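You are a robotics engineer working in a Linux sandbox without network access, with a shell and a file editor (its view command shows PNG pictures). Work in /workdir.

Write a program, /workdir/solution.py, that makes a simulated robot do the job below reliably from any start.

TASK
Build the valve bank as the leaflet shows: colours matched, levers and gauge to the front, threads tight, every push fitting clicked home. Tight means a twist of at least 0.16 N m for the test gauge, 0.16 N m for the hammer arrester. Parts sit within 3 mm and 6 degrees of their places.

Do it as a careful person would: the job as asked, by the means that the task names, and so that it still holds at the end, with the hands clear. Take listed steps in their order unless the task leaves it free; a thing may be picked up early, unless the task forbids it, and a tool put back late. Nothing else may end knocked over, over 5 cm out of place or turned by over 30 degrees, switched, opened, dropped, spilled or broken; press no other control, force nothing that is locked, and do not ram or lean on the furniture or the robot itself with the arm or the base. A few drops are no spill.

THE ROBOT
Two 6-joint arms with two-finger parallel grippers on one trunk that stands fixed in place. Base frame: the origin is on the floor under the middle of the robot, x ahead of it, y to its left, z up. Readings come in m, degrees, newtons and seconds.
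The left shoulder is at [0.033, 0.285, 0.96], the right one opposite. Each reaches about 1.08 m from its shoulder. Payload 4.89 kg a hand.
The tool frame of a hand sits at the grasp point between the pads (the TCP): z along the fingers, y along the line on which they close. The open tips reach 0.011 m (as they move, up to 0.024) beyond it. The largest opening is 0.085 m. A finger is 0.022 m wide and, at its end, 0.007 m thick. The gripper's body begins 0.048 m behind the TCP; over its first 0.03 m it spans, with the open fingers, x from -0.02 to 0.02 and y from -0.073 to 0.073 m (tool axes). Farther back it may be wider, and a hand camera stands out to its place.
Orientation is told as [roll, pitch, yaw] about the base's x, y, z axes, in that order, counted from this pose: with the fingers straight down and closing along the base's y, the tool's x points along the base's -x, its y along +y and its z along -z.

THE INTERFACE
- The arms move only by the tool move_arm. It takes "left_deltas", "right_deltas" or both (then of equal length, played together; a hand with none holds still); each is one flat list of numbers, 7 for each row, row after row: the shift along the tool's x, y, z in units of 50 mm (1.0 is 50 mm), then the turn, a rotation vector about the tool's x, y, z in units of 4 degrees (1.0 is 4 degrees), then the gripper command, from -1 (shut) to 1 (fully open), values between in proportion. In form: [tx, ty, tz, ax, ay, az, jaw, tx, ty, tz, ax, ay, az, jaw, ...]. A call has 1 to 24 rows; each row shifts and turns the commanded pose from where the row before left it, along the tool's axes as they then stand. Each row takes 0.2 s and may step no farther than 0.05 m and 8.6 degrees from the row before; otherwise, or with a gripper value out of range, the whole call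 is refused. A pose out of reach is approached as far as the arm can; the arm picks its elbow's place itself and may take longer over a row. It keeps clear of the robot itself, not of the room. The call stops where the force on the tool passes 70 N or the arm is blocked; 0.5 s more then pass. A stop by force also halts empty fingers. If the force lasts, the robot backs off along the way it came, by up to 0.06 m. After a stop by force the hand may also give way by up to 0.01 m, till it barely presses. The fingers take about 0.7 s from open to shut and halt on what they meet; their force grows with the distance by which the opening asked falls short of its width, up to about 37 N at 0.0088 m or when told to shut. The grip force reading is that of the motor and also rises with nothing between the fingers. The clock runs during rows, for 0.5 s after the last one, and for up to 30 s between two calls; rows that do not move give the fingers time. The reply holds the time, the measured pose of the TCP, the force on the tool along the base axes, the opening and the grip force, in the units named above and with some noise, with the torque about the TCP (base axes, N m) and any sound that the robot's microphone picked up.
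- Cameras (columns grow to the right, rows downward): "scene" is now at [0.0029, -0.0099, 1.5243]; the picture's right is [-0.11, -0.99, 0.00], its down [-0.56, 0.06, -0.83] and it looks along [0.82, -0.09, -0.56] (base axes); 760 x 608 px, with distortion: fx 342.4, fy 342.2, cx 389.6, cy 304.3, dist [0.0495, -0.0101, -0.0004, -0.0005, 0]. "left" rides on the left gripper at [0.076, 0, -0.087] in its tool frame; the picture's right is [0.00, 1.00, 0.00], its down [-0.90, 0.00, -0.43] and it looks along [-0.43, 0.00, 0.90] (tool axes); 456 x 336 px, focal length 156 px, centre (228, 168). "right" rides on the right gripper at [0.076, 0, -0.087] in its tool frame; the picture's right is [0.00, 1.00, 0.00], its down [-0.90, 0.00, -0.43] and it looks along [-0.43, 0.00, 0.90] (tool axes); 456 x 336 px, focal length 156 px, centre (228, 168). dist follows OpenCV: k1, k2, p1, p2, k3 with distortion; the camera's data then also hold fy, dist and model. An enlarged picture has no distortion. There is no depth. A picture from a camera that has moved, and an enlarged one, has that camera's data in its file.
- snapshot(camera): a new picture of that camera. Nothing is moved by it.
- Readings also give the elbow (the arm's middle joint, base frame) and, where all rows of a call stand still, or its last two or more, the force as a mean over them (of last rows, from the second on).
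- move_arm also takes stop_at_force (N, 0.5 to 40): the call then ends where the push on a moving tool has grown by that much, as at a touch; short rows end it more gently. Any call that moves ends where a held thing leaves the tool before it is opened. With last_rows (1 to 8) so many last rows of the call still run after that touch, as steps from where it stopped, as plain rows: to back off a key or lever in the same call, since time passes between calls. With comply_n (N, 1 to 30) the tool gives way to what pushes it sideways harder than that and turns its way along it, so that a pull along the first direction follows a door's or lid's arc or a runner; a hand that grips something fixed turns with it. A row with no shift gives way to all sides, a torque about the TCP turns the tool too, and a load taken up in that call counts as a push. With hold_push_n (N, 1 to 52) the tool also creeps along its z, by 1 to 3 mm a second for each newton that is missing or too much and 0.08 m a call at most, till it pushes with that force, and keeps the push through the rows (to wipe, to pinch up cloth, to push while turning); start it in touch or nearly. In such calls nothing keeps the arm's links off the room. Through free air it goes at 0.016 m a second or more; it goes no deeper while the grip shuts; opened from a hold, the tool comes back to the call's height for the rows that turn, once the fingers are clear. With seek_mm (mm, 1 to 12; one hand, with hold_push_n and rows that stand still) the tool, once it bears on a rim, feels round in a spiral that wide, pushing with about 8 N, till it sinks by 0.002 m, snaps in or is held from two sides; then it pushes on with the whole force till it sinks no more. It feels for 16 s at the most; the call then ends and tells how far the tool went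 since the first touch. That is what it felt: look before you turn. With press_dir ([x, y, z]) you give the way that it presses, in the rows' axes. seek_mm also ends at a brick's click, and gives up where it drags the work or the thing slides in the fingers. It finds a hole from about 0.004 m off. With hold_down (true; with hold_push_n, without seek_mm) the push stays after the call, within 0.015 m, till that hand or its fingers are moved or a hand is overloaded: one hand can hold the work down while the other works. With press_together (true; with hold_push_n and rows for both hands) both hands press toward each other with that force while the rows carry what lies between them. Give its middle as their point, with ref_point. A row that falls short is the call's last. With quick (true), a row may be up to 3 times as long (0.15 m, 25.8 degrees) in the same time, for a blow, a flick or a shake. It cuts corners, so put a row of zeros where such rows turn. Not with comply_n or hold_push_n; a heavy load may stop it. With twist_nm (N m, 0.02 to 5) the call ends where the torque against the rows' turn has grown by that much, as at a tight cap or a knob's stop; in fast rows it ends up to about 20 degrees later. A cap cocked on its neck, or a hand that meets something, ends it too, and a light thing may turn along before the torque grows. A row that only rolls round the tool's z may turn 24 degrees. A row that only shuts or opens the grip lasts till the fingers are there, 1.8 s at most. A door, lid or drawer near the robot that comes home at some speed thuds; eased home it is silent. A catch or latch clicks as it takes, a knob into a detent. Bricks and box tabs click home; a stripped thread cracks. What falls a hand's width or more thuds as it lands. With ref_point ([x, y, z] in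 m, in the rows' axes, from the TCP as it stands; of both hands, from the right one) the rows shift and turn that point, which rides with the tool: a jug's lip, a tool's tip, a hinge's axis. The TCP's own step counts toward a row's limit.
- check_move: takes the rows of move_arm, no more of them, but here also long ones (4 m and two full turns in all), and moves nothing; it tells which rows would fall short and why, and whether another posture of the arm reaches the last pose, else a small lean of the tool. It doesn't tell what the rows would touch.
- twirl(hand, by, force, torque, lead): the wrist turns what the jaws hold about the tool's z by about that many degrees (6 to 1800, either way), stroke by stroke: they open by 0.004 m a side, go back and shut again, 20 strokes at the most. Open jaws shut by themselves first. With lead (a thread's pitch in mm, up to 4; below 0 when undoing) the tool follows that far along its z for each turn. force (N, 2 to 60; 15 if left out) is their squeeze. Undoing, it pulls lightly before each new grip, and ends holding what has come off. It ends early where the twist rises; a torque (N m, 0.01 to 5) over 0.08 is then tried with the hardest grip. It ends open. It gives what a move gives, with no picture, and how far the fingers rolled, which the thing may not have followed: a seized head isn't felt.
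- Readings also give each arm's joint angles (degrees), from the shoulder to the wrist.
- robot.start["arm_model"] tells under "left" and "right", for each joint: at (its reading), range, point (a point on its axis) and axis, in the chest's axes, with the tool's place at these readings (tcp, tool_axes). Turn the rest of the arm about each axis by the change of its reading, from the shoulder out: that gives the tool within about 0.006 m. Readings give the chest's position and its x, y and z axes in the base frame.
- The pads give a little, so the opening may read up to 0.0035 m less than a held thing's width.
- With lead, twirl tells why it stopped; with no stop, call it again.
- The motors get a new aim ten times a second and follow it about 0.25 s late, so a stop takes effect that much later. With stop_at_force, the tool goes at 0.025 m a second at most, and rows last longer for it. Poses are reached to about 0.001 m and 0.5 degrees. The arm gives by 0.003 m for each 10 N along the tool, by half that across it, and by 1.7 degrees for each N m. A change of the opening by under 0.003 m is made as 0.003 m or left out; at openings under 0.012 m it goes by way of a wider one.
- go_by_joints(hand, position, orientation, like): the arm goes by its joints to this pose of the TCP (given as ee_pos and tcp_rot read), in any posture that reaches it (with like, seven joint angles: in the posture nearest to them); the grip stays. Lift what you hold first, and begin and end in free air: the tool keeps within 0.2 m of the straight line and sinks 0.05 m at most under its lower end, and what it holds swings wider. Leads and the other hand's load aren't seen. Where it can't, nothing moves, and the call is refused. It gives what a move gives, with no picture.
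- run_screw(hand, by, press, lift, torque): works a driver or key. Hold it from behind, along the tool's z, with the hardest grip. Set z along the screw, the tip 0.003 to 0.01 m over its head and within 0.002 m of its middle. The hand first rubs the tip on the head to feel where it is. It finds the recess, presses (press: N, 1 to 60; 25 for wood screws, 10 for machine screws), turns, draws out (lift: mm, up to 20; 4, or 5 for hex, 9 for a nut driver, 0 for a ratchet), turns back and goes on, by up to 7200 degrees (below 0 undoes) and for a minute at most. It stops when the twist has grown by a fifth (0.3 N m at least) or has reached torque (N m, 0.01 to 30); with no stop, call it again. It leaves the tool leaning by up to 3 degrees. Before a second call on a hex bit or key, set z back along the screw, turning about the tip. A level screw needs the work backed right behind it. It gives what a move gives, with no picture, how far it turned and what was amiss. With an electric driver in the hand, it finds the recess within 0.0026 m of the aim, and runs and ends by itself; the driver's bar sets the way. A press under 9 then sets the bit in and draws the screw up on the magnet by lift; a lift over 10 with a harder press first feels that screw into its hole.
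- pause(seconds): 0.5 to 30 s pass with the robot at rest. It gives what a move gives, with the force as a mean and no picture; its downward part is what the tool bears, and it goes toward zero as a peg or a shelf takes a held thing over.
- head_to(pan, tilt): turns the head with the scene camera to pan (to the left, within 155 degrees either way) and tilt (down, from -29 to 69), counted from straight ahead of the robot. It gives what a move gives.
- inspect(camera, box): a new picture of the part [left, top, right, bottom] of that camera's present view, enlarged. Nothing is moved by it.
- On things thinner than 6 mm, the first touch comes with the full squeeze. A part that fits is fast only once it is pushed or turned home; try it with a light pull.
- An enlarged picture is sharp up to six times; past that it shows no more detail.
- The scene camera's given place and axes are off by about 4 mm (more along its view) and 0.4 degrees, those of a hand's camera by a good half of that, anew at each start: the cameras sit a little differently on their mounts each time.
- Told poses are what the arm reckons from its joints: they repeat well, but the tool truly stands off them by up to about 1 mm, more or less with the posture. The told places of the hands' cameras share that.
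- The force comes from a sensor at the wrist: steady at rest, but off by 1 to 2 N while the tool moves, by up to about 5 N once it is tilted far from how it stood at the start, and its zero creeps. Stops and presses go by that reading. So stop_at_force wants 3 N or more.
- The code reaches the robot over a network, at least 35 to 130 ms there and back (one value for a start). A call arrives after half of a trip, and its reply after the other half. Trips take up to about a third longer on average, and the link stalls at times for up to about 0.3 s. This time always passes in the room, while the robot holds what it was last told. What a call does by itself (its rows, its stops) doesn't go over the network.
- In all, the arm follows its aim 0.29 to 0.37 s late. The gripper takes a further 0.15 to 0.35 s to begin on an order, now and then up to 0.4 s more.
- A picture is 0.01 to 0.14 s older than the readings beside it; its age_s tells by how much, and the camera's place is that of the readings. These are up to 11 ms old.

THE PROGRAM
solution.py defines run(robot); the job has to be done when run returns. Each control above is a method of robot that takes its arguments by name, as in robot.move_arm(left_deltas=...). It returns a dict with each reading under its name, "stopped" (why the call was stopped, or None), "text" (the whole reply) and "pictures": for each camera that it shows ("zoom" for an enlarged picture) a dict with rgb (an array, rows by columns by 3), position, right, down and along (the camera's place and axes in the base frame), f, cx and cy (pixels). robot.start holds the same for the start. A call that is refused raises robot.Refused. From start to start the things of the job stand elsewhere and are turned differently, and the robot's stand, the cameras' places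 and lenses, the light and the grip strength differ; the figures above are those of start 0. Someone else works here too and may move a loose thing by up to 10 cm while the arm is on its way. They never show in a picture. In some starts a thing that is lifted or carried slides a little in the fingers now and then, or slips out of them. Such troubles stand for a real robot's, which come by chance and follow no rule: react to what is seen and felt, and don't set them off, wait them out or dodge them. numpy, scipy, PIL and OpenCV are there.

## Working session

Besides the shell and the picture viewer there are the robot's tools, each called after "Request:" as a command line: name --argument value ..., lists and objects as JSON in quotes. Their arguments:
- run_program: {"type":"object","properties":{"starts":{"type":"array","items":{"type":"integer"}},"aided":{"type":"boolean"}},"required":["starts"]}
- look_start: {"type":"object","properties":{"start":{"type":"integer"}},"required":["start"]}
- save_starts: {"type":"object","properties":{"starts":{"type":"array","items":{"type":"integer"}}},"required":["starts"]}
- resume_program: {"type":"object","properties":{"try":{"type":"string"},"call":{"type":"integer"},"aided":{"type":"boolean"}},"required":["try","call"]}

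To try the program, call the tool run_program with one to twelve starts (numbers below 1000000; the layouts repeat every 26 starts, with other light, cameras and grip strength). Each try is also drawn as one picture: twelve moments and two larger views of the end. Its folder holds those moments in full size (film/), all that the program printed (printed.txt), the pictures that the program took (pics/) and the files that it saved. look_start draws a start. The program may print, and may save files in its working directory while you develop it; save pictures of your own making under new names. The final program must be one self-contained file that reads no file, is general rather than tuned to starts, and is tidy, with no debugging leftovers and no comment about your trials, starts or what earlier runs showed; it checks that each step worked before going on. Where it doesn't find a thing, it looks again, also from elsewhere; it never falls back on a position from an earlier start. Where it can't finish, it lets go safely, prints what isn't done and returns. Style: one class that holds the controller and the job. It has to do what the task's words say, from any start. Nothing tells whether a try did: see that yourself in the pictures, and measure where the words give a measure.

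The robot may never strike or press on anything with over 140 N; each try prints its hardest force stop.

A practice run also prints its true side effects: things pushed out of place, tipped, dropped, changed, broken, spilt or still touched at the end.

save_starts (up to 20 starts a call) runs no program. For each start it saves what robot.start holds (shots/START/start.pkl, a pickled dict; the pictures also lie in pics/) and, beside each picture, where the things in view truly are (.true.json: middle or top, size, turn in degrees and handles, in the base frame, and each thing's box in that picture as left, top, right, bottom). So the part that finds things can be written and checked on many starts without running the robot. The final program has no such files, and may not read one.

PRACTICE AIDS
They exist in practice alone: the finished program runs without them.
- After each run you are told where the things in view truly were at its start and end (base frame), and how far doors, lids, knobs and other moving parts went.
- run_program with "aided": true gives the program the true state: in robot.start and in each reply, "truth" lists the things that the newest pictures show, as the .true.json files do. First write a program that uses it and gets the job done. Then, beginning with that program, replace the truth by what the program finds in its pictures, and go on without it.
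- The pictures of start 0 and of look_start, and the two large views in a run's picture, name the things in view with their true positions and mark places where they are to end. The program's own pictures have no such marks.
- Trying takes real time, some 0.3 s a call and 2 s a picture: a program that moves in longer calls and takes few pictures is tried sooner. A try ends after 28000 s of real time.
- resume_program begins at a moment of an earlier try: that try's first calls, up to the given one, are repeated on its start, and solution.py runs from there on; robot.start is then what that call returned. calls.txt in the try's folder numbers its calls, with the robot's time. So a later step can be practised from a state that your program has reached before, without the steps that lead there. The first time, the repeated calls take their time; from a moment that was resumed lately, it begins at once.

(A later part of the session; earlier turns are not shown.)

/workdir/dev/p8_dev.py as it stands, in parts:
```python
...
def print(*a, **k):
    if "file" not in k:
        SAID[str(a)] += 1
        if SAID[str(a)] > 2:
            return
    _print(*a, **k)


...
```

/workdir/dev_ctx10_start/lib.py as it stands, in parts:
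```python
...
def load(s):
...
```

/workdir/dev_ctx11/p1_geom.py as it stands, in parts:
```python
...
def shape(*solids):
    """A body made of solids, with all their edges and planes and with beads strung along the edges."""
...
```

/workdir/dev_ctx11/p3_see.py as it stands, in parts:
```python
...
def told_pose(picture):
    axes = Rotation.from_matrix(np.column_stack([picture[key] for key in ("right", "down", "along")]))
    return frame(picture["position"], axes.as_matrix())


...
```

View /workdir/pics/m.png

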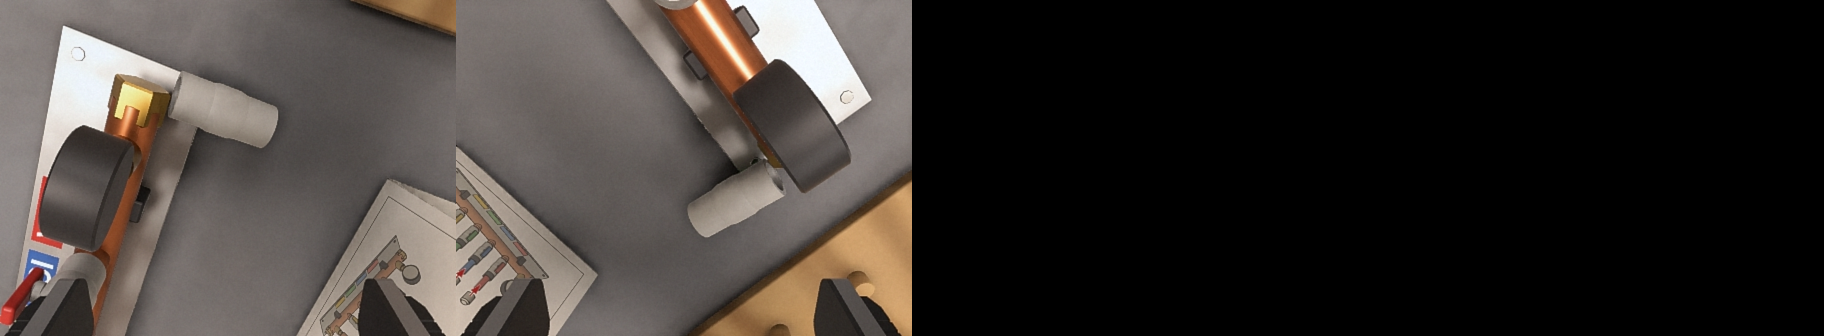

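```bash
cd /workdir/runs/049_start200; python3 - <<'E'
import json,glob,cv2,numpy as np
fs=sorted(glob.glob('pics/*.json'),key=lambda f:int(f.split('/')[-1].split('_')[0]))
spot=np.array([0.66,-0.43,0.747]); tiles=[]
for f in fs[:260]:
    j=json.load(open(f)); d=spot-j['position']; z=d@j['along']
    if z<0.05: continue
    u,v=j['cx']+j['f']*(d@j['right'])/z,j['cy']+j['f']*(d@j['down'])/z
    im=cv2.imread(f.replace('json','png')); h,w=im.shape[:2]
    if 0<u<w and 0<v<h and 'zoom' in f:
        if j['position'][2]>1.45: im=cv2.getRectSubPix(im,(456,336),(float(np.clip(u,228,w-228)),float(np.clip(v-60,168,h-168))))
        t=cv2.resize(im,(320,236),interpolation=cv2.INTER_AREA); cv2.putText(t,f[5:9],(4,16),0,0.55,(0,255,255),1,cv2.LINE_AA); tiles.append(t)
print(len(tiles)); tiles=tiles[:20]
while len(tiles)%5: tiles.append(tiles[0]*0)
cv2.imwrite('/workdir/pics/m.png',np.vstack([np.hstack(tiles[i:i+5]) for i in range(0,len(tiles),5)]))
E
```

```text
45
```

View /workdir/pics/m.png

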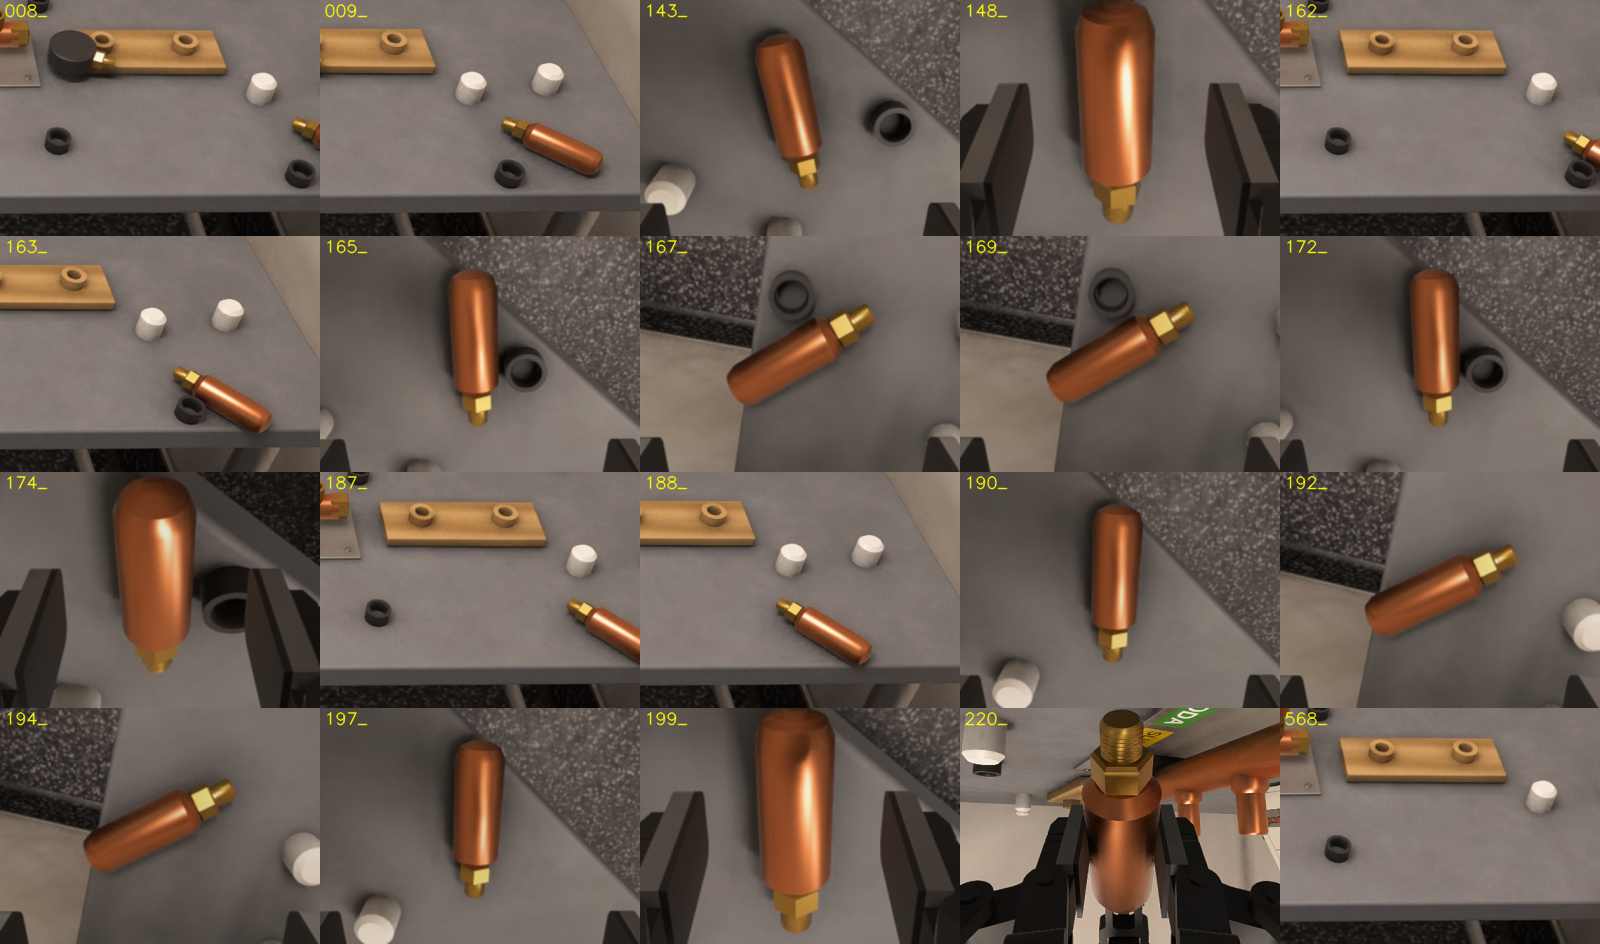

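```bash
cd /workdir/runs/049_start200; python3 - <<'E'
import json,glob,cv2,numpy as np
fs=sorted(glob.glob('pics/*.png'),key=lambda f:int(f.split('/')[-1].split('_')[0]))
sel=fs[-10:]+fs[330:340]
tiles=[]
for f in sel:
    j=json.load(open(f.replace('png','json')))
    t=cv2.resize(cv2.imread(f),(320,236),interpolation=cv2.INTER_AREA); cv2.putText(t,f[5:9]+str(np.round(j['position'],2)),(4,16),0,0.5,(0,255,255),1,cv2.LINE_AA); tiles.append(t)
cv2.imwrite('/workdir/pics/m.png',np.vstack([np.hstack(tiles[i:i+5]) for i in range(0,len(tiles),5)]))
E
```

```text
(no output)
```

View /workdir/pics/m.png

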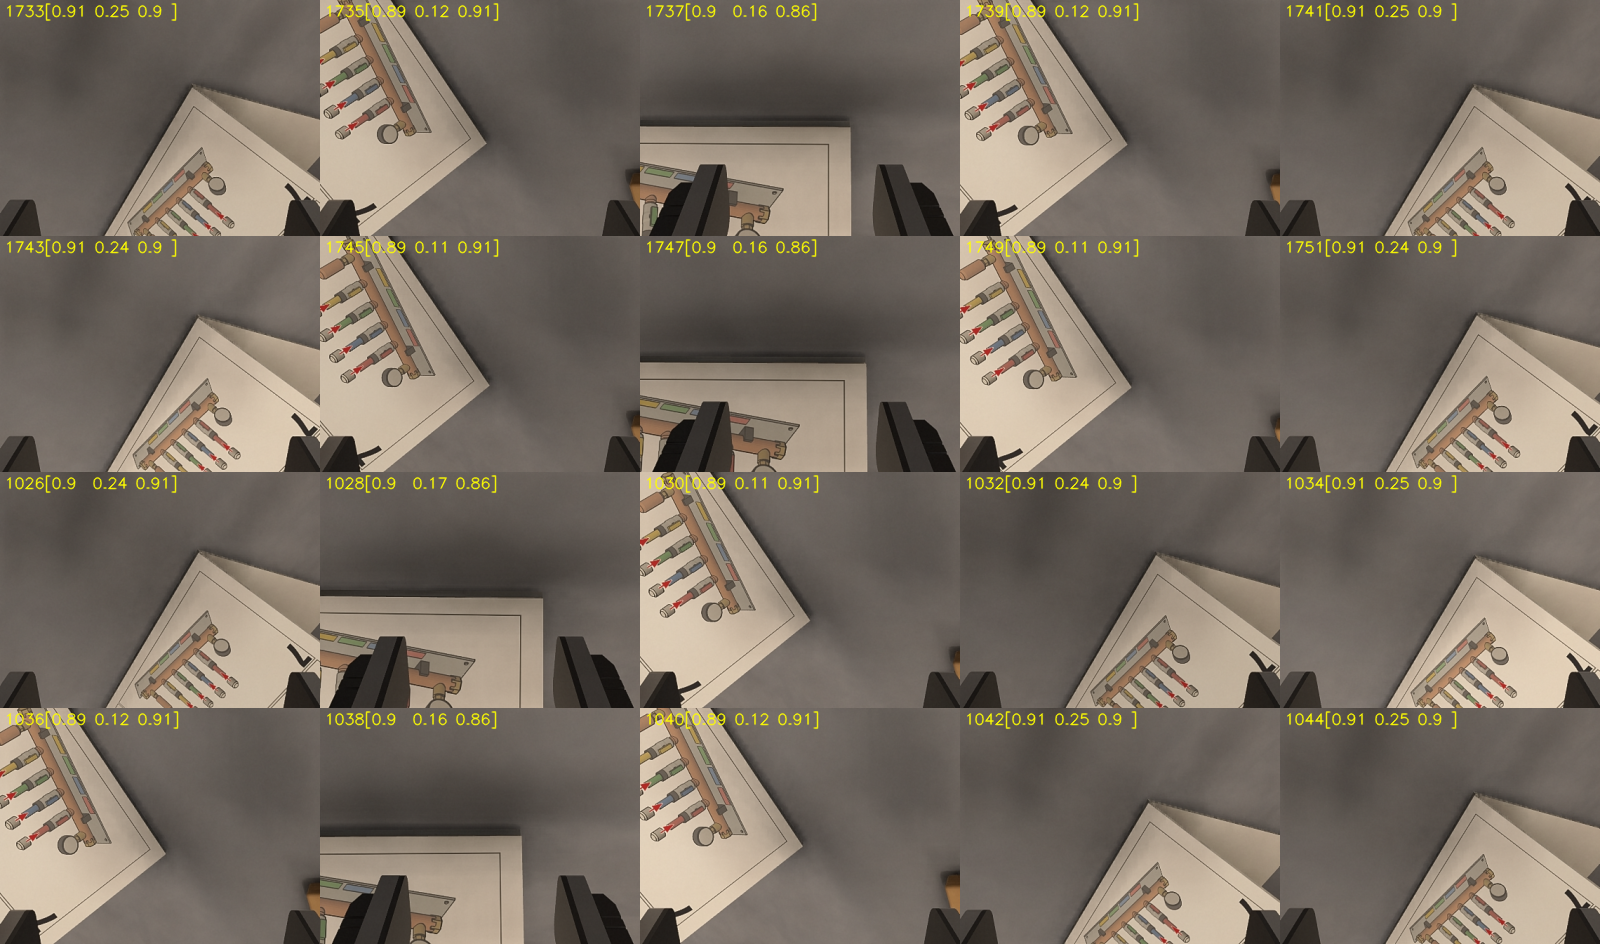

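```bash
cd /workdir && cp dev/solution_049.py solution.py && md5sum solution.py && wc -l solution.py && ls runs | tail -20 && cat dev/ends.py
```

```text
8cc0d476f33caee54ce56e593b2a4f67  solution.py
2065 solution.py
042_start184
043_start184
044_start184
045_start184
046_start184
047_start172
048_start190
049_start192
049_start193
049_start194
049_start195
049_start196
049_start197
049_start198
049_start199
049_start200
049_start201
049_start202
049_start203
050_start193
import sys,glob,cv2,json,numpy as np
# usage: ends.py RUN start:y[:x] ...   last head enlargements that show the gauge and the arrester
tiles=[]
for a in sys.argv[2:]:
    s,y,*x=a.split(':'); y=float(y); x=float(x[0]) if x else 0.82
    d=f'/workdir/runs/{sys.argv[1]}_start{s}'
    fs=sorted(glob.glob(d+'/pics/*_zoom.json'),key=lambda f:-int(f.split('/')[-1].split('_')[0]))
    for dy in (0.162,-0.162):
        p=np.array([x,y+dy,0.828])
        for f in fs:
            c=json.load(open(f)); e=np.array(c['position'])
            if e[2]<1.4: continue
            q=p-e; z=q@c['along']; u=c['cx']+c['f']*(q@c['right'])/z; v=c['cy']+c['f']*(q@c['down'])/z
            im=cv2.imread(f[:-4]+'png'); r=c['f']/z*0.05
            if r*0.55<u<im.shape[1]-r*0.55 and r<v<im.shape[0]-r:
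                k=110/r; t=cv2.warpAffine(im,np.float32([[k,0,105-k*u],[0,k,120-k*v]]),(210,240),flags=cv2.INTER_CUBIC)
                cv2.putText(t,s+' #'+f.split('/')[-1].split('_')[0],(4,16),0,0.5,(0,0,255),1,cv2.LINE_AA); tiles.append(t); break
        else: tiles.append(np.zeros((240,210,3),np.uint8))
while len(tiles)%6: tiles.append(np.zeros_like(tiles[0]))
cv2.imwrite('/workdir/pics/m.png',np.vstack([np.hstack(tiles[i:i+6]) for i in range(0,len(tiles),6)]))
```

```bash
cd /workdir && python3 dev/ends.py 049 192:-0.11 194:-0.01 195:0.04 196:-0.11 197:0.04 198:-0.01 199:-0.06 201:-0.01 202:-0.01 203:-0.01 && ls -la pics/m.png
```

```text
-rw-r--r-- 1 agent agent 1305846 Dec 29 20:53 pics/m.png
```

View /workdir/pics/m.png

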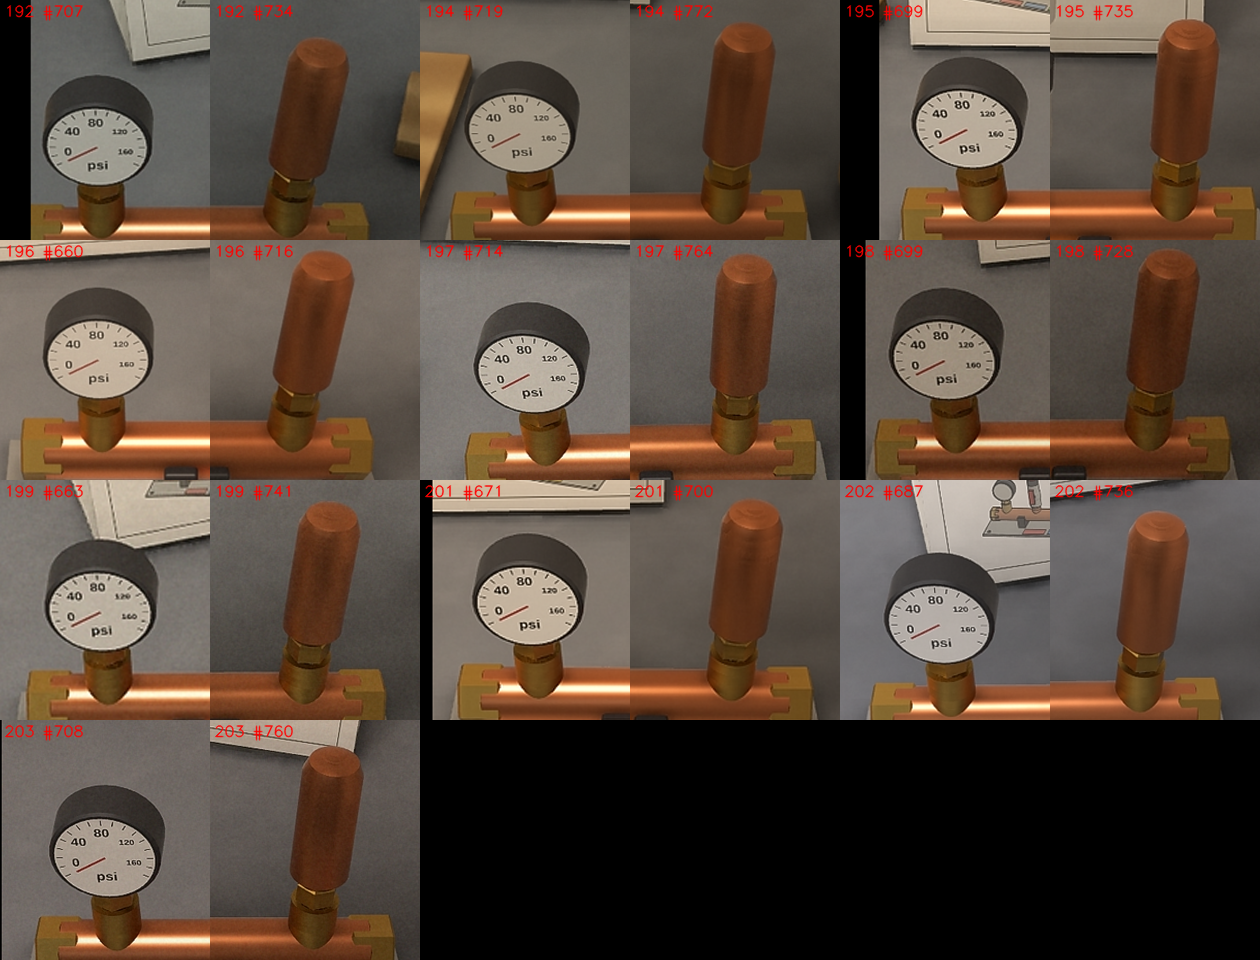

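```bash
cd /workdir/dev && wc -l p*.py && cat p5*.py
```

```text
   208 p1_geom.py
   107 p2_arm.py
   192 p3_see.py
    98 p4_parts.py
   392 p5_find.py
   408 p6_plan.py
   660 p7_robot.py
   351 p8_dev.py
  2416 total


# ---------------------------------------------------------------- finding things by their paint

ANY = (-999, 999)
PAINTS = {  # brightness, saturation and hue against the table's grey, and what the paint counts for
    "red": (ANY, (0.55, 9), (-25, 20), 3), "blue": (ANY, (0.2, 9), (195, 255), 3),
    "green": (ANY, (0.3, 9), (62, 140), 3), "yellow": (ANY, (0.85, 9), (43, 62), 3),
    "copper": (ANY, (0.35, 1.1), (15, 34), 1), "brass": (ANY, (0.62, 1.35), (34, 53), 3),
    "wood": (ANY, (0.25, 0.68), (30, 47), 1), "black": ((-9, -0.2), (-9, 0.22), ANY, 1),
    "white": ((0.08, 9), (-9, 0.2), ANY, 1), "dial": ((0.08, 9), (-9, 0.22), ANY, 1.5),
    "table": ((-0.15, 0.12), (-9, 0.15), ANY, 0), "grey": ((-0.6, 9), (-9, 0.27), ANY, 0.7)}


def paint_map(view, paint):
    """For each pixel how well it suits a paint, from -1 to 1."""
    if not view.paints:
        tone = view.tone - view.camera.grey
        reddish, yellowish = tone @ np.float32([1, -0.5, -0.5]), tone @ np.float32([0, 0.866, -0.866])
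        hue = (np.degrees(np.arctan2(yellowish, reddish)) + 60) % 360 - 60
        view.colour = tone.max(2), np.hypot(reddish, yellowish), hue
    if paint not in view.paints:
        fits = [np.minimum(value - low, high - value) / soft
                for value, (low, high), soft in zip(view.colour, PAINTS[paint], (0.3, 0.1, 3))]
        view.paints[paint] = np.clip(np.min(fits, axis=0), -0.7, 1) * (view.blind == 0)
    return view.paints[paint]


def globe(count):
    """Directions spread evenly over the sphere."""
    z = 1 - (2 * np.arange(count) + 1) / count
    turns = np.arange(count) * np.pi * (3 - np.sqrt(5))
    return np.column_stack([np.sqrt(1 - z * z) * np.cos(turns), np.sqrt(1 - z * z) * np.sin(turns), z])


VIEWPOINTS = globe(160)


def skin_of(body):
    """Spots on a shape's surface with their paints, and how much each counts as seen from each viewpoint."""
    if hasattr(body, "skin"):
        return body.skin
    chance, spots = np.random.default_rng(0), []
    for s in (s for s in body.solids if s.paint in PAINTS):
        n = len(s.corners) // 2
        low, high, flanks = s.corners[:n], s.corners[n:], s.normals[:n]
        low_next, high_next = np.roll(low, -1, 0), np.roll(high, -1, 0)
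        faces = np.concatenate([np.stack(np.broadcast_arrays(*corners), 1) for corners in (
            (low, low_next, high), (low_next, high_next, high),
            (low, low_next, low.mean(0)), (high, high_next, high.mean(0)))])
        areas = np.linalg.norm(np.cross(faces[:, 1] - faces[:, 0], faces[:, 2] - faces[:, 0]), axis=1) / 2
        count = int(areas.sum() * PAINTS[s.paint][3] / (np.linalg.norm(body.half) / 9) ** 2) + 12
        face = np.searchsorted(np.cumsum(areas), (np.arange(count) + 0.5) / count * areas.sum())
        normals = np.vstack([flanks, flanks, np.repeat(s.normals[n:], n, 0)])[face]
        points = (chance.dirichlet((1, 1, 1), count)[..., None] * faces[face]).sum(1)
        spots += [(p, normal, areas.sum() * PAINTS[s.paint][3] / count, s.paint) for p, normal in zip(points, normals)]
    points, normals, worth, paints = map(np.array, zip(*spots))
    counts = np.array([np.maximum(normals @ way, 0) * worth * ~hides(body, points + normals * 0.1 * MM, way)
                       for way in VIEWPOINTS])
    used = counts.any(0)
    paints, layer = np.unique(paints[used], return_inverse=True)
    body.skin = Record(points=points[used], paints=paints, layer=layer, counts=counts[:, used] / counts.sum(1).mean())
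    return body.skin


def covered(view, known):
    """The pixels that show known things: wooden boards, the steel plate, and all the rest."""
    masks = {paint: np.zeros_like(view.blind) for paint in ("wood", "steel", "rest")}
    for thing in known:
        for s in thing.body.solids:
            shade(masks.get(s.paint, masks["rest"]), view, [s], thing.pose)
    return masks.values()


def unexplained(view, paints, known):
    """The maps of some paints. Bare ground speaks against a paint; another thing, which may hide it, hardly does.
    White on the plate may be just its sheen."""
    boards, plate, taken = covered(view, known)
    bare = np.where(boards, paint_map(view, "wood"), paint_map(view, "table")) > 0
    maps = np.array([np.minimum(paint_map(view, paint), 1 - 0.6 * plate * (paint == "white")) for paint in paints],
                    np.float32)
    maps = np.where(bare, np.minimum(maps, 0), np.maximum(maps, -0.25))
    maps[:, taken > 0] = -0.05
    maps[:, [0, -1]] = maps[:, :, [0, -1]] = 0
    return maps


def paint_scores(body, poses, views, maps, worth=1):
    """How well the views' colours suit a shape in each of many poses."""
    skin, scores = skin_of(body), 0
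    for view, layers in zip(views, maps):
        local = inverse(eye_of(view)) @ poses
        ways = -np.einsum("nij,ni->nj", local[:, :3, :3], local[:, :3, 3]) - body.middle
        points = (local[:, :3, :3] @ skin.points.T + local[:, :3, 3:]).astype(np.float32)
        scale = view.f / np.maximum(points[:, 2], 0.01)
        u, v = (np.clip(points[:, i] * scale + view.centre[i] + 0.5, 0, view.size[i] - 1).astype(int) for i in (0, 1))
        scores = scores + (layers[skin.layer, v, u] * worth * skin.counts[(ways @ VIEWPOINTS.T).argmax(1)]).sum(1)
    return scores / len(views)


def resting_poses(name):
    """The ways in which a thing can rest on level ground, the usual one first, each with its headings."""
    kind, round_about = kind_of(name), range(0, 360, 15)
    upright, upside_down = np.eye(4), turn(Y, 180)
    if kind == "manifold":
        return [(upright, range(-32, 33, 4))]
    if kind == "valve":
        lying = [turn(Y, 90) @ turn(Z, roll) for roll in (111, -111)]
        return [(pose, round_about) for pose in (upright, upside_down, *lying)]
    if kind == "gauge":
        return [(turn(Y, tilt) @ turn(Z, roll), round_about)
                for tilt, roll in ((90, 180), (90, 0), (66, 90), (66, -90), (0, 0))]
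    standing, lying = [(upright, [0])] + [(upside_down, [0])] * (kind == "stop"), [(turn(Y, 90), round_about)]
    return lying + standing if kind == "arrester" else standing + lying


def ground(points, known):
    """The height of what lies under some points: the table, or a board or plate on it."""
    heights = np.full(len(points), TABLE)
    for thing in known:
        board = thing.body.solids[0]
        if board.paint in ("wood", "steel"):
            low, high = board.corners.min(0), board.corners.max(0)
            local = carry(inverse(thing.pose), points)[:, :2]
            heights[((local > low[:2]) & (local < high[:2])).all(1)] = TABLE + high[2]
    return heights


def grounded(body, poses, known, leeway):
    """Poses shifted up or down to rest on the ground, or to within a leeway of that."""
    lowest = (poses[:, 2, :3] @ body.corners.T).min(1) + poses[:, 2, 3]
    under = ground(poses[:, :3, :3] @ body.middle + poses[:, :3, 3], known)
    poses[:, 2, 3] += np.clip(lowest, np.maximum(under - leeway, TABLE), under + leeway) - lowest
    return poses


def unsunk(thing, known):
    """A thing's pose, raised out of the table or board that it seems to reach into a little."""
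    points = carry(thing.pose, thing.body.beads)
    under = np.min([ground(points + 4 * MM * heading(a), known) for a in range(0, 360, 90)], axis=0)
    return shift(z=np.clip((under - points[:, 2]).max(), 0, 8 * MM)) @ thing.pose


def level_mask(view, corners):
    """The pixels that show a convex patch of the table."""
    mask = np.zeros_like(view.blind)
    shade(mask, view, [Record(corners=corners)], np.eye(4), 0)
    return mask


def paint_patches(name, body, view, layers, allowed):
    """The pixels at the largest patches of each paint of a thing, each with the middle of that paint on the thing."""
    skin = skin_of(body)
    scale = view.f / np.linalg.norm(on_level(view, view.size / 2, TABLE) - eye_of(view)[:3, 3])
    for i, paint in enumerate(skin.paints):
        if paint == "grey":
            layer = np.minimum(layers[i], paint_map(view, "white"))
        elif name == "manifold" and paint not in COLOURS:
            continue
        else:
            layer = layers[i]
        points = skin.points[skin.layer == i]
        blur = 0.4 * np.linalg.norm(points.std(0)) * scale
        shrink = max(1, int(blur / 3))
        patch = cv2.resize(np.maximum(layer, 0) ** 2 * allowed, None, fx=1 / shrink, fy=1 / shrink,
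                           interpolation=cv2.INTER_AREA)
        near, far = (cv2.GaussianBlur(patch, (0, 0), times * blur / shrink) for times in (1, 3))
        patch = near - 0.7 * far
        for _ in range(4):
            _, strength, _, peak = cv2.minMaxLoc(patch)
            if strength < 0.015:
                break
            cv2.circle(patch, peak, int(3 * blur / shrink), 0, -1)
            yield (np.array(peak) + 0.5) * shrink, points.mean(0)


def laid_at(body, rest, headings, pixel, mark, view, known):
    """Resting poses, one for each heading, that put a mark on the shape at a pixel."""
    mark = carry(rest, mark)
    lift = mark[2] - carry(rest, body.corners)[:, 2].min()
    spot = on_level(view, pixel, ground(on_level(view, pixel, [TABLE + 0.01 + lift]), known)[0] + lift)
    return grounded(body, np.array([frame(spot) @ turn(Z, h) @ frame(-mark) @ rest for h in headings]), known, 0)


def stray_edges(view, known):
    """For each of six directions a map of the edges that run that way and that no known thing accounts for."""
    (_, plate, taken), brush = covered(view, known), np.ones((7, 7), np.uint8)
    explained = cv2.dilate(taken | view.blind, brush) | cv2.morphologyEx(plate, cv2.MORPH_GRADIENT, brush)
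    down, right = np.gradient(cv2.GaussianBlur(view.tone.mean(2), (0, 0), 1))
    strength, course = np.clip(np.hypot(down, right) / 0.02 - 0.3, 0, 1), np.arctan2(right, -down)
    maps = np.array([cv2.GaussianBlur(np.where(explained, 0.1, strength * np.cos(course - way) ** 8), (0, 0), 2.5)
                     for way in np.radians(range(0, 180, 30))])
    maps[:, [0, -1]] = maps[:, :, [0, -1]] = 0
    return maps


def edge_guesses(name, views, known, area):
    """For each way in which a part can rest, its pose over a patch of the table that best suits the stray edges."""
    body, maps = BODIES[name], [stray_edges(view, known) for view in views]
    grid = [np.arange(low, high, 2 * MM) for low, high in zip(area.min(0)[:2], area.max(0))]
    spots = np.stack(np.meshgrid(*grid, TABLE), -1).reshape(-1, 3)
    spots[:, 2] = ground(spots, known)
    shifts = spots - area.mean(0)
    for rest, headings in resting_poses(name):
        centred = frame(-carry(rest, body.middle)) @ rest
        for pose in grounded(body, np.array([frame(area.mean(0)) @ turn(Z, h) @ centred for h in headings]), [], 0):
            scores = 0
            for view, layers in zip(views, maps):
                points, edge = outline(body, carry(inverse(pose), eye_of(view)[:3, 3]), 4 * MM)
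                run, fall = (project(view, carry(pose, body.b[edge])) - project(view, carry(pose, body.a[edge]))).T
                way = np.round(np.degrees(np.arctan2(fall, run)) / 30).astype(int) % 6
                u, v = np.clip(project(view, carry(pose, points) + shifts[:, None]), 0, view.size - 1).astype(int).T
                scores = scores + layers[way[:, None], v, u].mean(0)
            yield frame(shifts[scores.argmax()]) @ pose


def improved(body, poses, rate, known, free):
    """Random search round each pose for a better paint score; free poses may tilt and leave the ground."""
    chance, tries = np.random.default_rng(0), 40
    scatter = np.array([7 * MM, 7 * MM, 5 * MM * free, 0.22 * free, 0.22 * free, 0.2])
    scatter *= min(1, 0.05 / body.half.max()) ** np.repeat([-0.5, 0.7], 3)
    for share in (1, 1, 0.8, 0.6, 0.5, 0.4, 0.3, 0.2, 0.15):
        steps = chance.normal(size=(len(poses), tries, 6)) * scatter * share
        steps[:, 0] = 0
        steps, trials = steps.reshape(-1, 6), np.repeat(poses, tries, 0)
        middles = trials[:, :3, :3] @ body.middle + trials[:, :3, 3]
        trials[:, :3, :3] = Rotation.from_rotvec(steps[:, 3:]).as_matrix() @ trials[:, :3, :3]
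        trials[:, :3, 3] = middles + steps[:, :3] - trials[:, :3, :3] @ body.middle
        scores = rate(grounded(body, trials, known, 0.02 * free)).reshape(-1, tries)
        poses = trials[np.arange(len(poses)) * tries + scores.argmax(1)]
    return poses[np.argsort(-scores.max(1))]


def alike(body, first, second, within=4 * MM):
    """Whether two poses put a shape's paints in about the same places."""
    skin = skin_of(body)
    marks = [skin.points[skin.layer == i].mean(0) for i in range(len(skin.paints))] + [body.half * Z * 2, np.zeros(3)]
    return np.linalg.norm(carry(first, marks) - carry(second, marks), axis=1).max() < within


def likeliest_turns(body, pose, rate):
    """A part as it is and end for end, each at the turn about its axis that has the best paint score."""
    turns = np.array([turn(Z, degrees) for degrees in range(0, 360, 4)])
    return [(start @ turns)[rate(start @ turns).argmax()] for start in (pose, pose @ end_for_end(body))]


def painted(body, views):
    """The function that gives the paint scores of many poses of a shape in some views."""
    maps = [unexplained(view, skin_of(body).paints, []) for view in views]
    return functools.partial(paint_scores, body, views=views, maps=maps)


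def refit(name, pose, views, play, blockers=()):
    """Fit a part that is about where it is thought to be, though its front may face another way."""
    body, reaches = BODIES[name], (2, 1.3, 1, 0.8, 0.7)
    if not has_front(name):
        return fit(body, pose, views, play, reaches, blockers)
    rate = painted(body, views)
    fits = [fit(body, start, views, play, reaches, blockers) for start in [pose] + likeliest_turns(body, pose, rate)]
    merits = [confirmed + 0.5 * rate(fitted[None])[0] for fitted, confirmed in fits]
    return fits[np.argmax(np.add(merits, (0.03, 0, -0.06)))]


def seated_pose(seat, views, blockers):
    """How the part on a seat truly sits, be it proud or leaning, or None if the views don't show it there."""
    play, pivot = [1, 1, 2, 2, 2, 8], carry(seat.pose, (2 * seat.body.middle[2] - 0.07) * Z)
    guesses = [shift(z=rise) @ seat.pose for rise in np.arange(0, min(seat.travel + MM, 0.02), 2.5 * MM)]
    guesses += [moved(seat.pose, [0, 0, 0, *np.radians(lean) * heading(way)], pivot)
                for lean in (2.5, 5) for way in range(0, 360, 45)]
    fits = [fit(seat.body, guess, views, play, blockers=blockers) for guess in guesses]
    best = np.argmax([confirmed + 0.03 * (i == 0) for i, (_, confirmed) in enumerate(fits)])
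    pose, confirmed = refit(seat.name, fits[best][0], views, play, blockers)
    trust = confirmed + 0.5 * painted(seat.body, views)(pose[None])[0]
    return unspun(seat.name, pose, seat.pose) if trust > 0.55 else None


def is_proud(seat, pose):
    return pose[2, 3] - seat.pose[2, 3] > 1.8 * MM


def is_askew(seat, pose):
    """Whether the top of a part stands to one side of its place, or its front is turned away."""
    top = 2 * seat.body.middle[2] * Z
    aside = np.hypot(*(carry(pose, top) - carry(seat.pose, top))[:2])
    return aside > 1.5 * MM or abs(rotation_between(seat.pose, pose)[2]) > 3.5


def right_way_round(pose, view):
    """How well the end of a stop that faces a view looks as it should, from -1 to 1: its mouth is dark within."""
    facing = unit(carry(inverse(pose), eye_of(view)[:3, 3]))[2]
    spokes = np.array([heading(a) for a in range(0, 360, 30)])
    rim, middle = (tones_at(view, carry(pose, (radius * spokes + height * (facing > 0) * Z) * MM))
                   for radius, height in ((10.7, 25), (5, 27)))
    if abs(facing) < 0.75 or not len(rim) * len(middle):
        return 0
    return -facing * np.clip((np.median(rim) - np.median(middle)) / 0.25, -1, 1)


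def search(name, body, views, known, area, hints=()):
    """The pose of a thing over a patch of the table that the views bear out best, with a measure of trust."""
    skin = skin_of(body)
    maps = [unexplained(view, skin.paints, known) for view in views]
    rate = functools.partial(paint_scores, body, views=views, maps=maps)
    patches = list(paint_patches(name, body, views[-1], maps[-1], level_mask(views[-1], area)))
    free, candidates = len(views) > 1, list(hints)
    for rest, headings in resting_poses(name) if patches else ():
        guesses = [laid_at(body, rest, headings, *patch, views[-1], known) for patch in patches]
        guesses = np.vstack([poses[np.argsort(-rate(poses))[:3]] for poses in guesses])
        poses = improved(body, guesses[np.argsort(-rate(guesses))[:6]], rate, known, free)
        candidates += [pose for i, pose in enumerate(poses) if not any(alike(body, pose, p) for p in poses[:i])][:4]
    usual = resting_poses(name)[0][0][2, :3]
    border = cv2.convexHull(np.float32(area[:, :2]))

    def judged(pose, reaches=(3, 2, 1.3, 0.8)):
        near = [t for t in known if gap(t.body, t.pose, body, pose, 0.08) < 0.08]
        play = [5, 5, 5, 10, 10, 10] if free else [5, 5, 0.1, 0.1, 0.1, 8]
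        pose, confirmed = fit(body, pose, views, play, reaches, near)
        overlap = -min([0] + [gap(t.body, t.pose, body, pose, 0) for t in near if t.name not in ("rack", "holder")])
        if free and name in SMALL_PARTS:
            overlap = max(overlap, unsunk(placed(name, body, pose), known)[2, 3] - pose[2, 3])
        paint = min(0.5 * rate(pose[None])[0], 0.5, confirmed if free else 0.5)
        trust = confirmed + paint - 60 * max(0, overlap - 2 * MM)
        if angle(pose[2, :3], usual) < 25:
            trust *= 1.04 if free else 1.2
        if name == "stop" and free:
            trust += 0.15 * np.mean([right_way_round(pose, view) for view in views])
        if kind_of(name) == "valve":
            trust -= np.clip(0.4 - 5 * rate(pose[None], worth=skin.paints[skin.layer] != "grey")[0], 0, 0.5)
        if cv2.pointPolygonTest(border, tuple(carry(pose, body.middle)[:2]), True) < -0.012:
            trust = 0
        return Record(name=name, body=body, pose=pose, trust=trust)

    wide = 9, 7, 5, 3, 2, 1.3, 0.8
    results = [judged(pose) for pose in candidates] + [judged(pose, wide) for pose in candidates]
    if free and name in SMALL_PARTS and all(result.trust < 0.9 for result in results):
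        # In a sheen or a shadow only its edges give a small part away.
        results += [judged(pose) for pose in edge_guesses(name, views, known, area)]
        results.sort(key=lambda result: -result.trust)
        results += [judged(shift(x * MM, y * MM) @ result.pose)
                    for result in results[:2] for x, y in itertools.product((-4, 0, 4), repeat=2)]
    best = max(results, key=lambda result: result.trust, default=None)
    if best and name in BODIES:
        others = [best.pose, *likeliest_turns(body, best.pose, rate)]
        best = max([best] + [judged(pose) for pose in others], key=lambda result: result.trust)
    return best


def find_parts(names, views, known, area, hints=(), least=0.5):
    """Parts over a patch of the table, the surest first, so that each bit of a view speaks for one part only."""
    names, found, best = list(names), [], {}
    while names:
        for name in sorted(set(names) - set(best)):
            expected = [t.pose for t in hints if t.name == name]
            best[name] = search(name, BODIES[name], views, known + found, area, expected)
        part = max(filter(None, best.values()), key=lambda t: t.trust, default=None)
        if part is None or part.trust < least:
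            break
        part.pose = unsunk(part, known)
        found.append(part)
        names.remove(part.name)
        best = {name: t for name, t in best.items()
                if name != part.name and not (t and np.linalg.norm(middle_of(t) - middle_of(part)) < 0.1)}
    return found


def find_fixture(name, body, view, known, area):
    """A board as the rectangle that covers most wood, or the leaflet as the long bright edge at its foot."""
    cell, reach = 2 * MM, np.array([350, 260])
    allowed = level_mask(view, area)
    if name == "leaflet":
        worth, height, size = np.clip((view.tone - view.camera.grey).min(2), 0, 0.6), TABLE, (212, 5)
    else:
        worth = np.float32(unexplained(view, ["wood"], known)[0] > 0)
        height, size = TABLE + body.solids[0].middle[2], (body.half[1::-1] * 2 / cell).astype(int)
    corners = np.float32([[0, 0], [1, 0], [0, 1], [1, 1]] * reach * 2)
    most, pose = 0, None
    for yaw in range(-50, 51, 2):
        def spots(cells):
            return carry(shift(*area.mean(0)[:2], height) @ turn(Z, yaw), (cells - reach) @ [Y, X] * cell)
        warp = cv2.getPerspectiveTransform(np.float32(project(view, spots(corners))), corners)
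        level, within = (cv2.warpPerspective(m, warp, tuple(2 * reach)) for m in (worth, allowed))
        score = cv2.blur(level, tuple(size))
        if name == "leaflet":
            score = np.roll(score, -3, 0) - np.roll(score, 3, 0)
        _, strength, _, peak = cv2.minMaxLoc(score * within)
        if strength > most:
            most, pose = strength, shift(*spots(np.array(peak))[:2], TABLE) @ turn(Z, yaw)
    if most < 0.2:
        return None
    fits = [fit(body, shift(x * MM, y * MM) @ pose, [view], [6, 6, 0.1, 0.1, 0.1, 2], (5, 4, 3, 2, 1.5))
            for x, y in itertools.product((-5, 0, 5), repeat=2)]
    return placed(name, body, max(fits, key=lambda f: f[1])[0])
```

```bash
cd /workdir/dev && cat p4*.py
```

```text
# ---------------------------------------------------------------- the things of the job
# A part's frame lies at its lower end as it is built in: z up along its axis, x to the back.

TABLE = 0.740
COLOURS = ("red", "blue", "green", "yellow")
STUBS = dict(zip(COLOURS, (90, 30, -30, -90)))
PORTS = {"gauge": 162, "arrester": -162}
SMALL_PARTS = ("cover", "stop")


def kind_of(name):
    return name.split()[-1]


def has_front(name):
    return kind_of(name) in ("valve", "gauge")


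def unspun(name, pose, reference):
    """A part's pose. A round part, whose turn about its axis can't be seen, keeps that of the reference."""
    return pose if has_front(name) else aimed(pose[:3, 3], pose[:3, 2], reference[:3, 0])


def end_for_end(body):
    return shift(z=2 * body.middle[2]) @ turn(Y, 180)


def manifold_shape():
    along = shift(z=28 * MM) @ turn(X, -90)
    solids = [block("steel", (-54.6, 34.6), (-209.8, 209.8), (0, 3.6)),
              solid("copper", -181, 181, 13.4, at=along, rims=(False, False))]
    for colour, y in STUBS.items():
        at = shift(y=y * MM)
        solids += [solid("copper", 38, 50, 10.2, at=at, rims=(False, False)), mouth(72, 5.7, at=at),
                   solid("copper", 50, 72, 7.45, at=at, rims=(False, True)),
                   block(colour, (-49.7, -28.3), (-25.7, 25.7), (3.6, 3.8), at)]
    for y in PORTS.values():
        side, at = np.sign(y), shift(y=y * MM)
        solids += [solid("brass", 36, 58, 11.05, at=at, rims=(False, True)), mouth(58, 7.45, at=at),
                   block("black", (-19.4, 19.4), (-7.4, 7.4), (3.6, 28.8), shift(y=side * 125 * MM)),
                   solid("brass", *sorted((side * 180.8, side * 199.6)), 15.3, sides=6, at=along @ turn(Z, 30))]
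    return shape(*solids)


def valve_shape(colour):
    return shape(*lathe("grey", [(0, 12.6), (16.4, 12.6), (22.2, 13.6), (34, 13.6), (39.8, 12.6), (56.2, 12.6)]),
                 mouth(56.2, 9.4), mouth(0, 9.4, False),
                 solid("grey", 12, 17.8, 6, at=shift(z=28 * MM) @ turn(Y, -90), rims=(False, False)),
                 block(colour, (-23.4, -17.8), (-4.9, 4.9), (14.9, 49.2)))


def gauge_shape():
    at = shift(z=45.5 * MM) @ turn(Y, 90)
    return shape(solid("brass", 0, 11.9, 6.05), solid("brass", 11.9, 21.8, 9.8, sides=6, at=turn(Z, 30)),
                 *lathe("black", [(-11, 23.3), (-9.6, 24.95), (9.6, 24.95), (11, 23.3)], at, 40, crease=60),
                 solid("dial", -11.1, -10.8, 22.6, sides=40, at=at, rims=(True, False)))


def arrester_shape():
    return shape(solid("brass", 0, 12.1, 6.05), solid("brass", 12.1, 21.4, 9.5, sides=12),
                 *lathe("copper", [(21.4, 7.7), (27.3, 13.35), (84.3, 13.35), (90.8, 10.8), (93.3, 3.6)]))


MANIFOLD = manifold_shape()
RACK = shape(block("wood", (-145, 145), (-90, 90), (0, 14)),
             *(solid("wood", 14, 28, 7, at=shift(x * MM, -50 * MM), rims=(False, True)) for x in (-105, -35, 35, 105)))
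HOLDER = shape(block("wood", (-30, 30), (-85, 85), (0, 12)),
               *(solid("wood", 12, 24, 12, at=shift(y=y * MM), rims=(False, True)) for y in (-45, 45)))
LEAFLET = shape(block("paper", (0, 2), (-212, 212), (0, 302), turn(Y, 30)),
                block("foot", (2, 190), (-212, 212), (0, 1)))
WALL = shape(block("wall", (-1000, 700), (-900, -770), (0, 900)))
BODIES = {"gauge": gauge_shape(), "arrester": arrester_shape(),
          "cover": shape(solid("black", 0, 13.6, 12.55), mouth(13.6, 9.5), mouth(0, 9.5, False)),
          "stop": shape(*lathe("white", [(0, 12.6), (22.9, 12.6), (27, 9)], crease=45), mouth(0, 8.5, False)),
          **{f"{colour} valve": valve_shape(colour) for colour in COLOURS},
          **{f"{colour} tube": shape(solid(colour, 0, 74.6, 8), mouth(74.6, 5.8), mouth(0, 5.8, False))
             for colour in COLOURS}}


def body_of(kind):
    return BODIES.get(kind) or BODIES[f"red {kind}"]


def leaflet_steps(site):
    """The steps of the job for a manifold at this pose, each a list of seats. A seat's travel is the
    way from where its part begins to go on till it is home. All parts that are pushed on click, save the covers."""
    def seat(name, y, home, entry, joint="push"):
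        return Record(name=name, body=BODIES[name], pose=site @ shift(0, y * MM, home * MM),
                      travel=(entry - home) * MM, joint=joint, clicks=joint == "push" and name != "cover",
                      state="empty", fast=False, misses=0, corrections=0, failed_grasps=[])

    return [[seat(name, y, 47.8, 58, "screw")] for name, y in PORTS.items()] + [
        [seat(f"{colour} valve", y, 54, 72) for colour, y in STUBS.items()],
        [seat(f"{colour} tube", y, 92, 110) for colour, y in STUBS.items()],
        [seat("cover", y, 110, 166.6) for y in STUBS.values()],
        [seat("stop", y, 149.5, 166.6) for y in STUBS.values()]]
```

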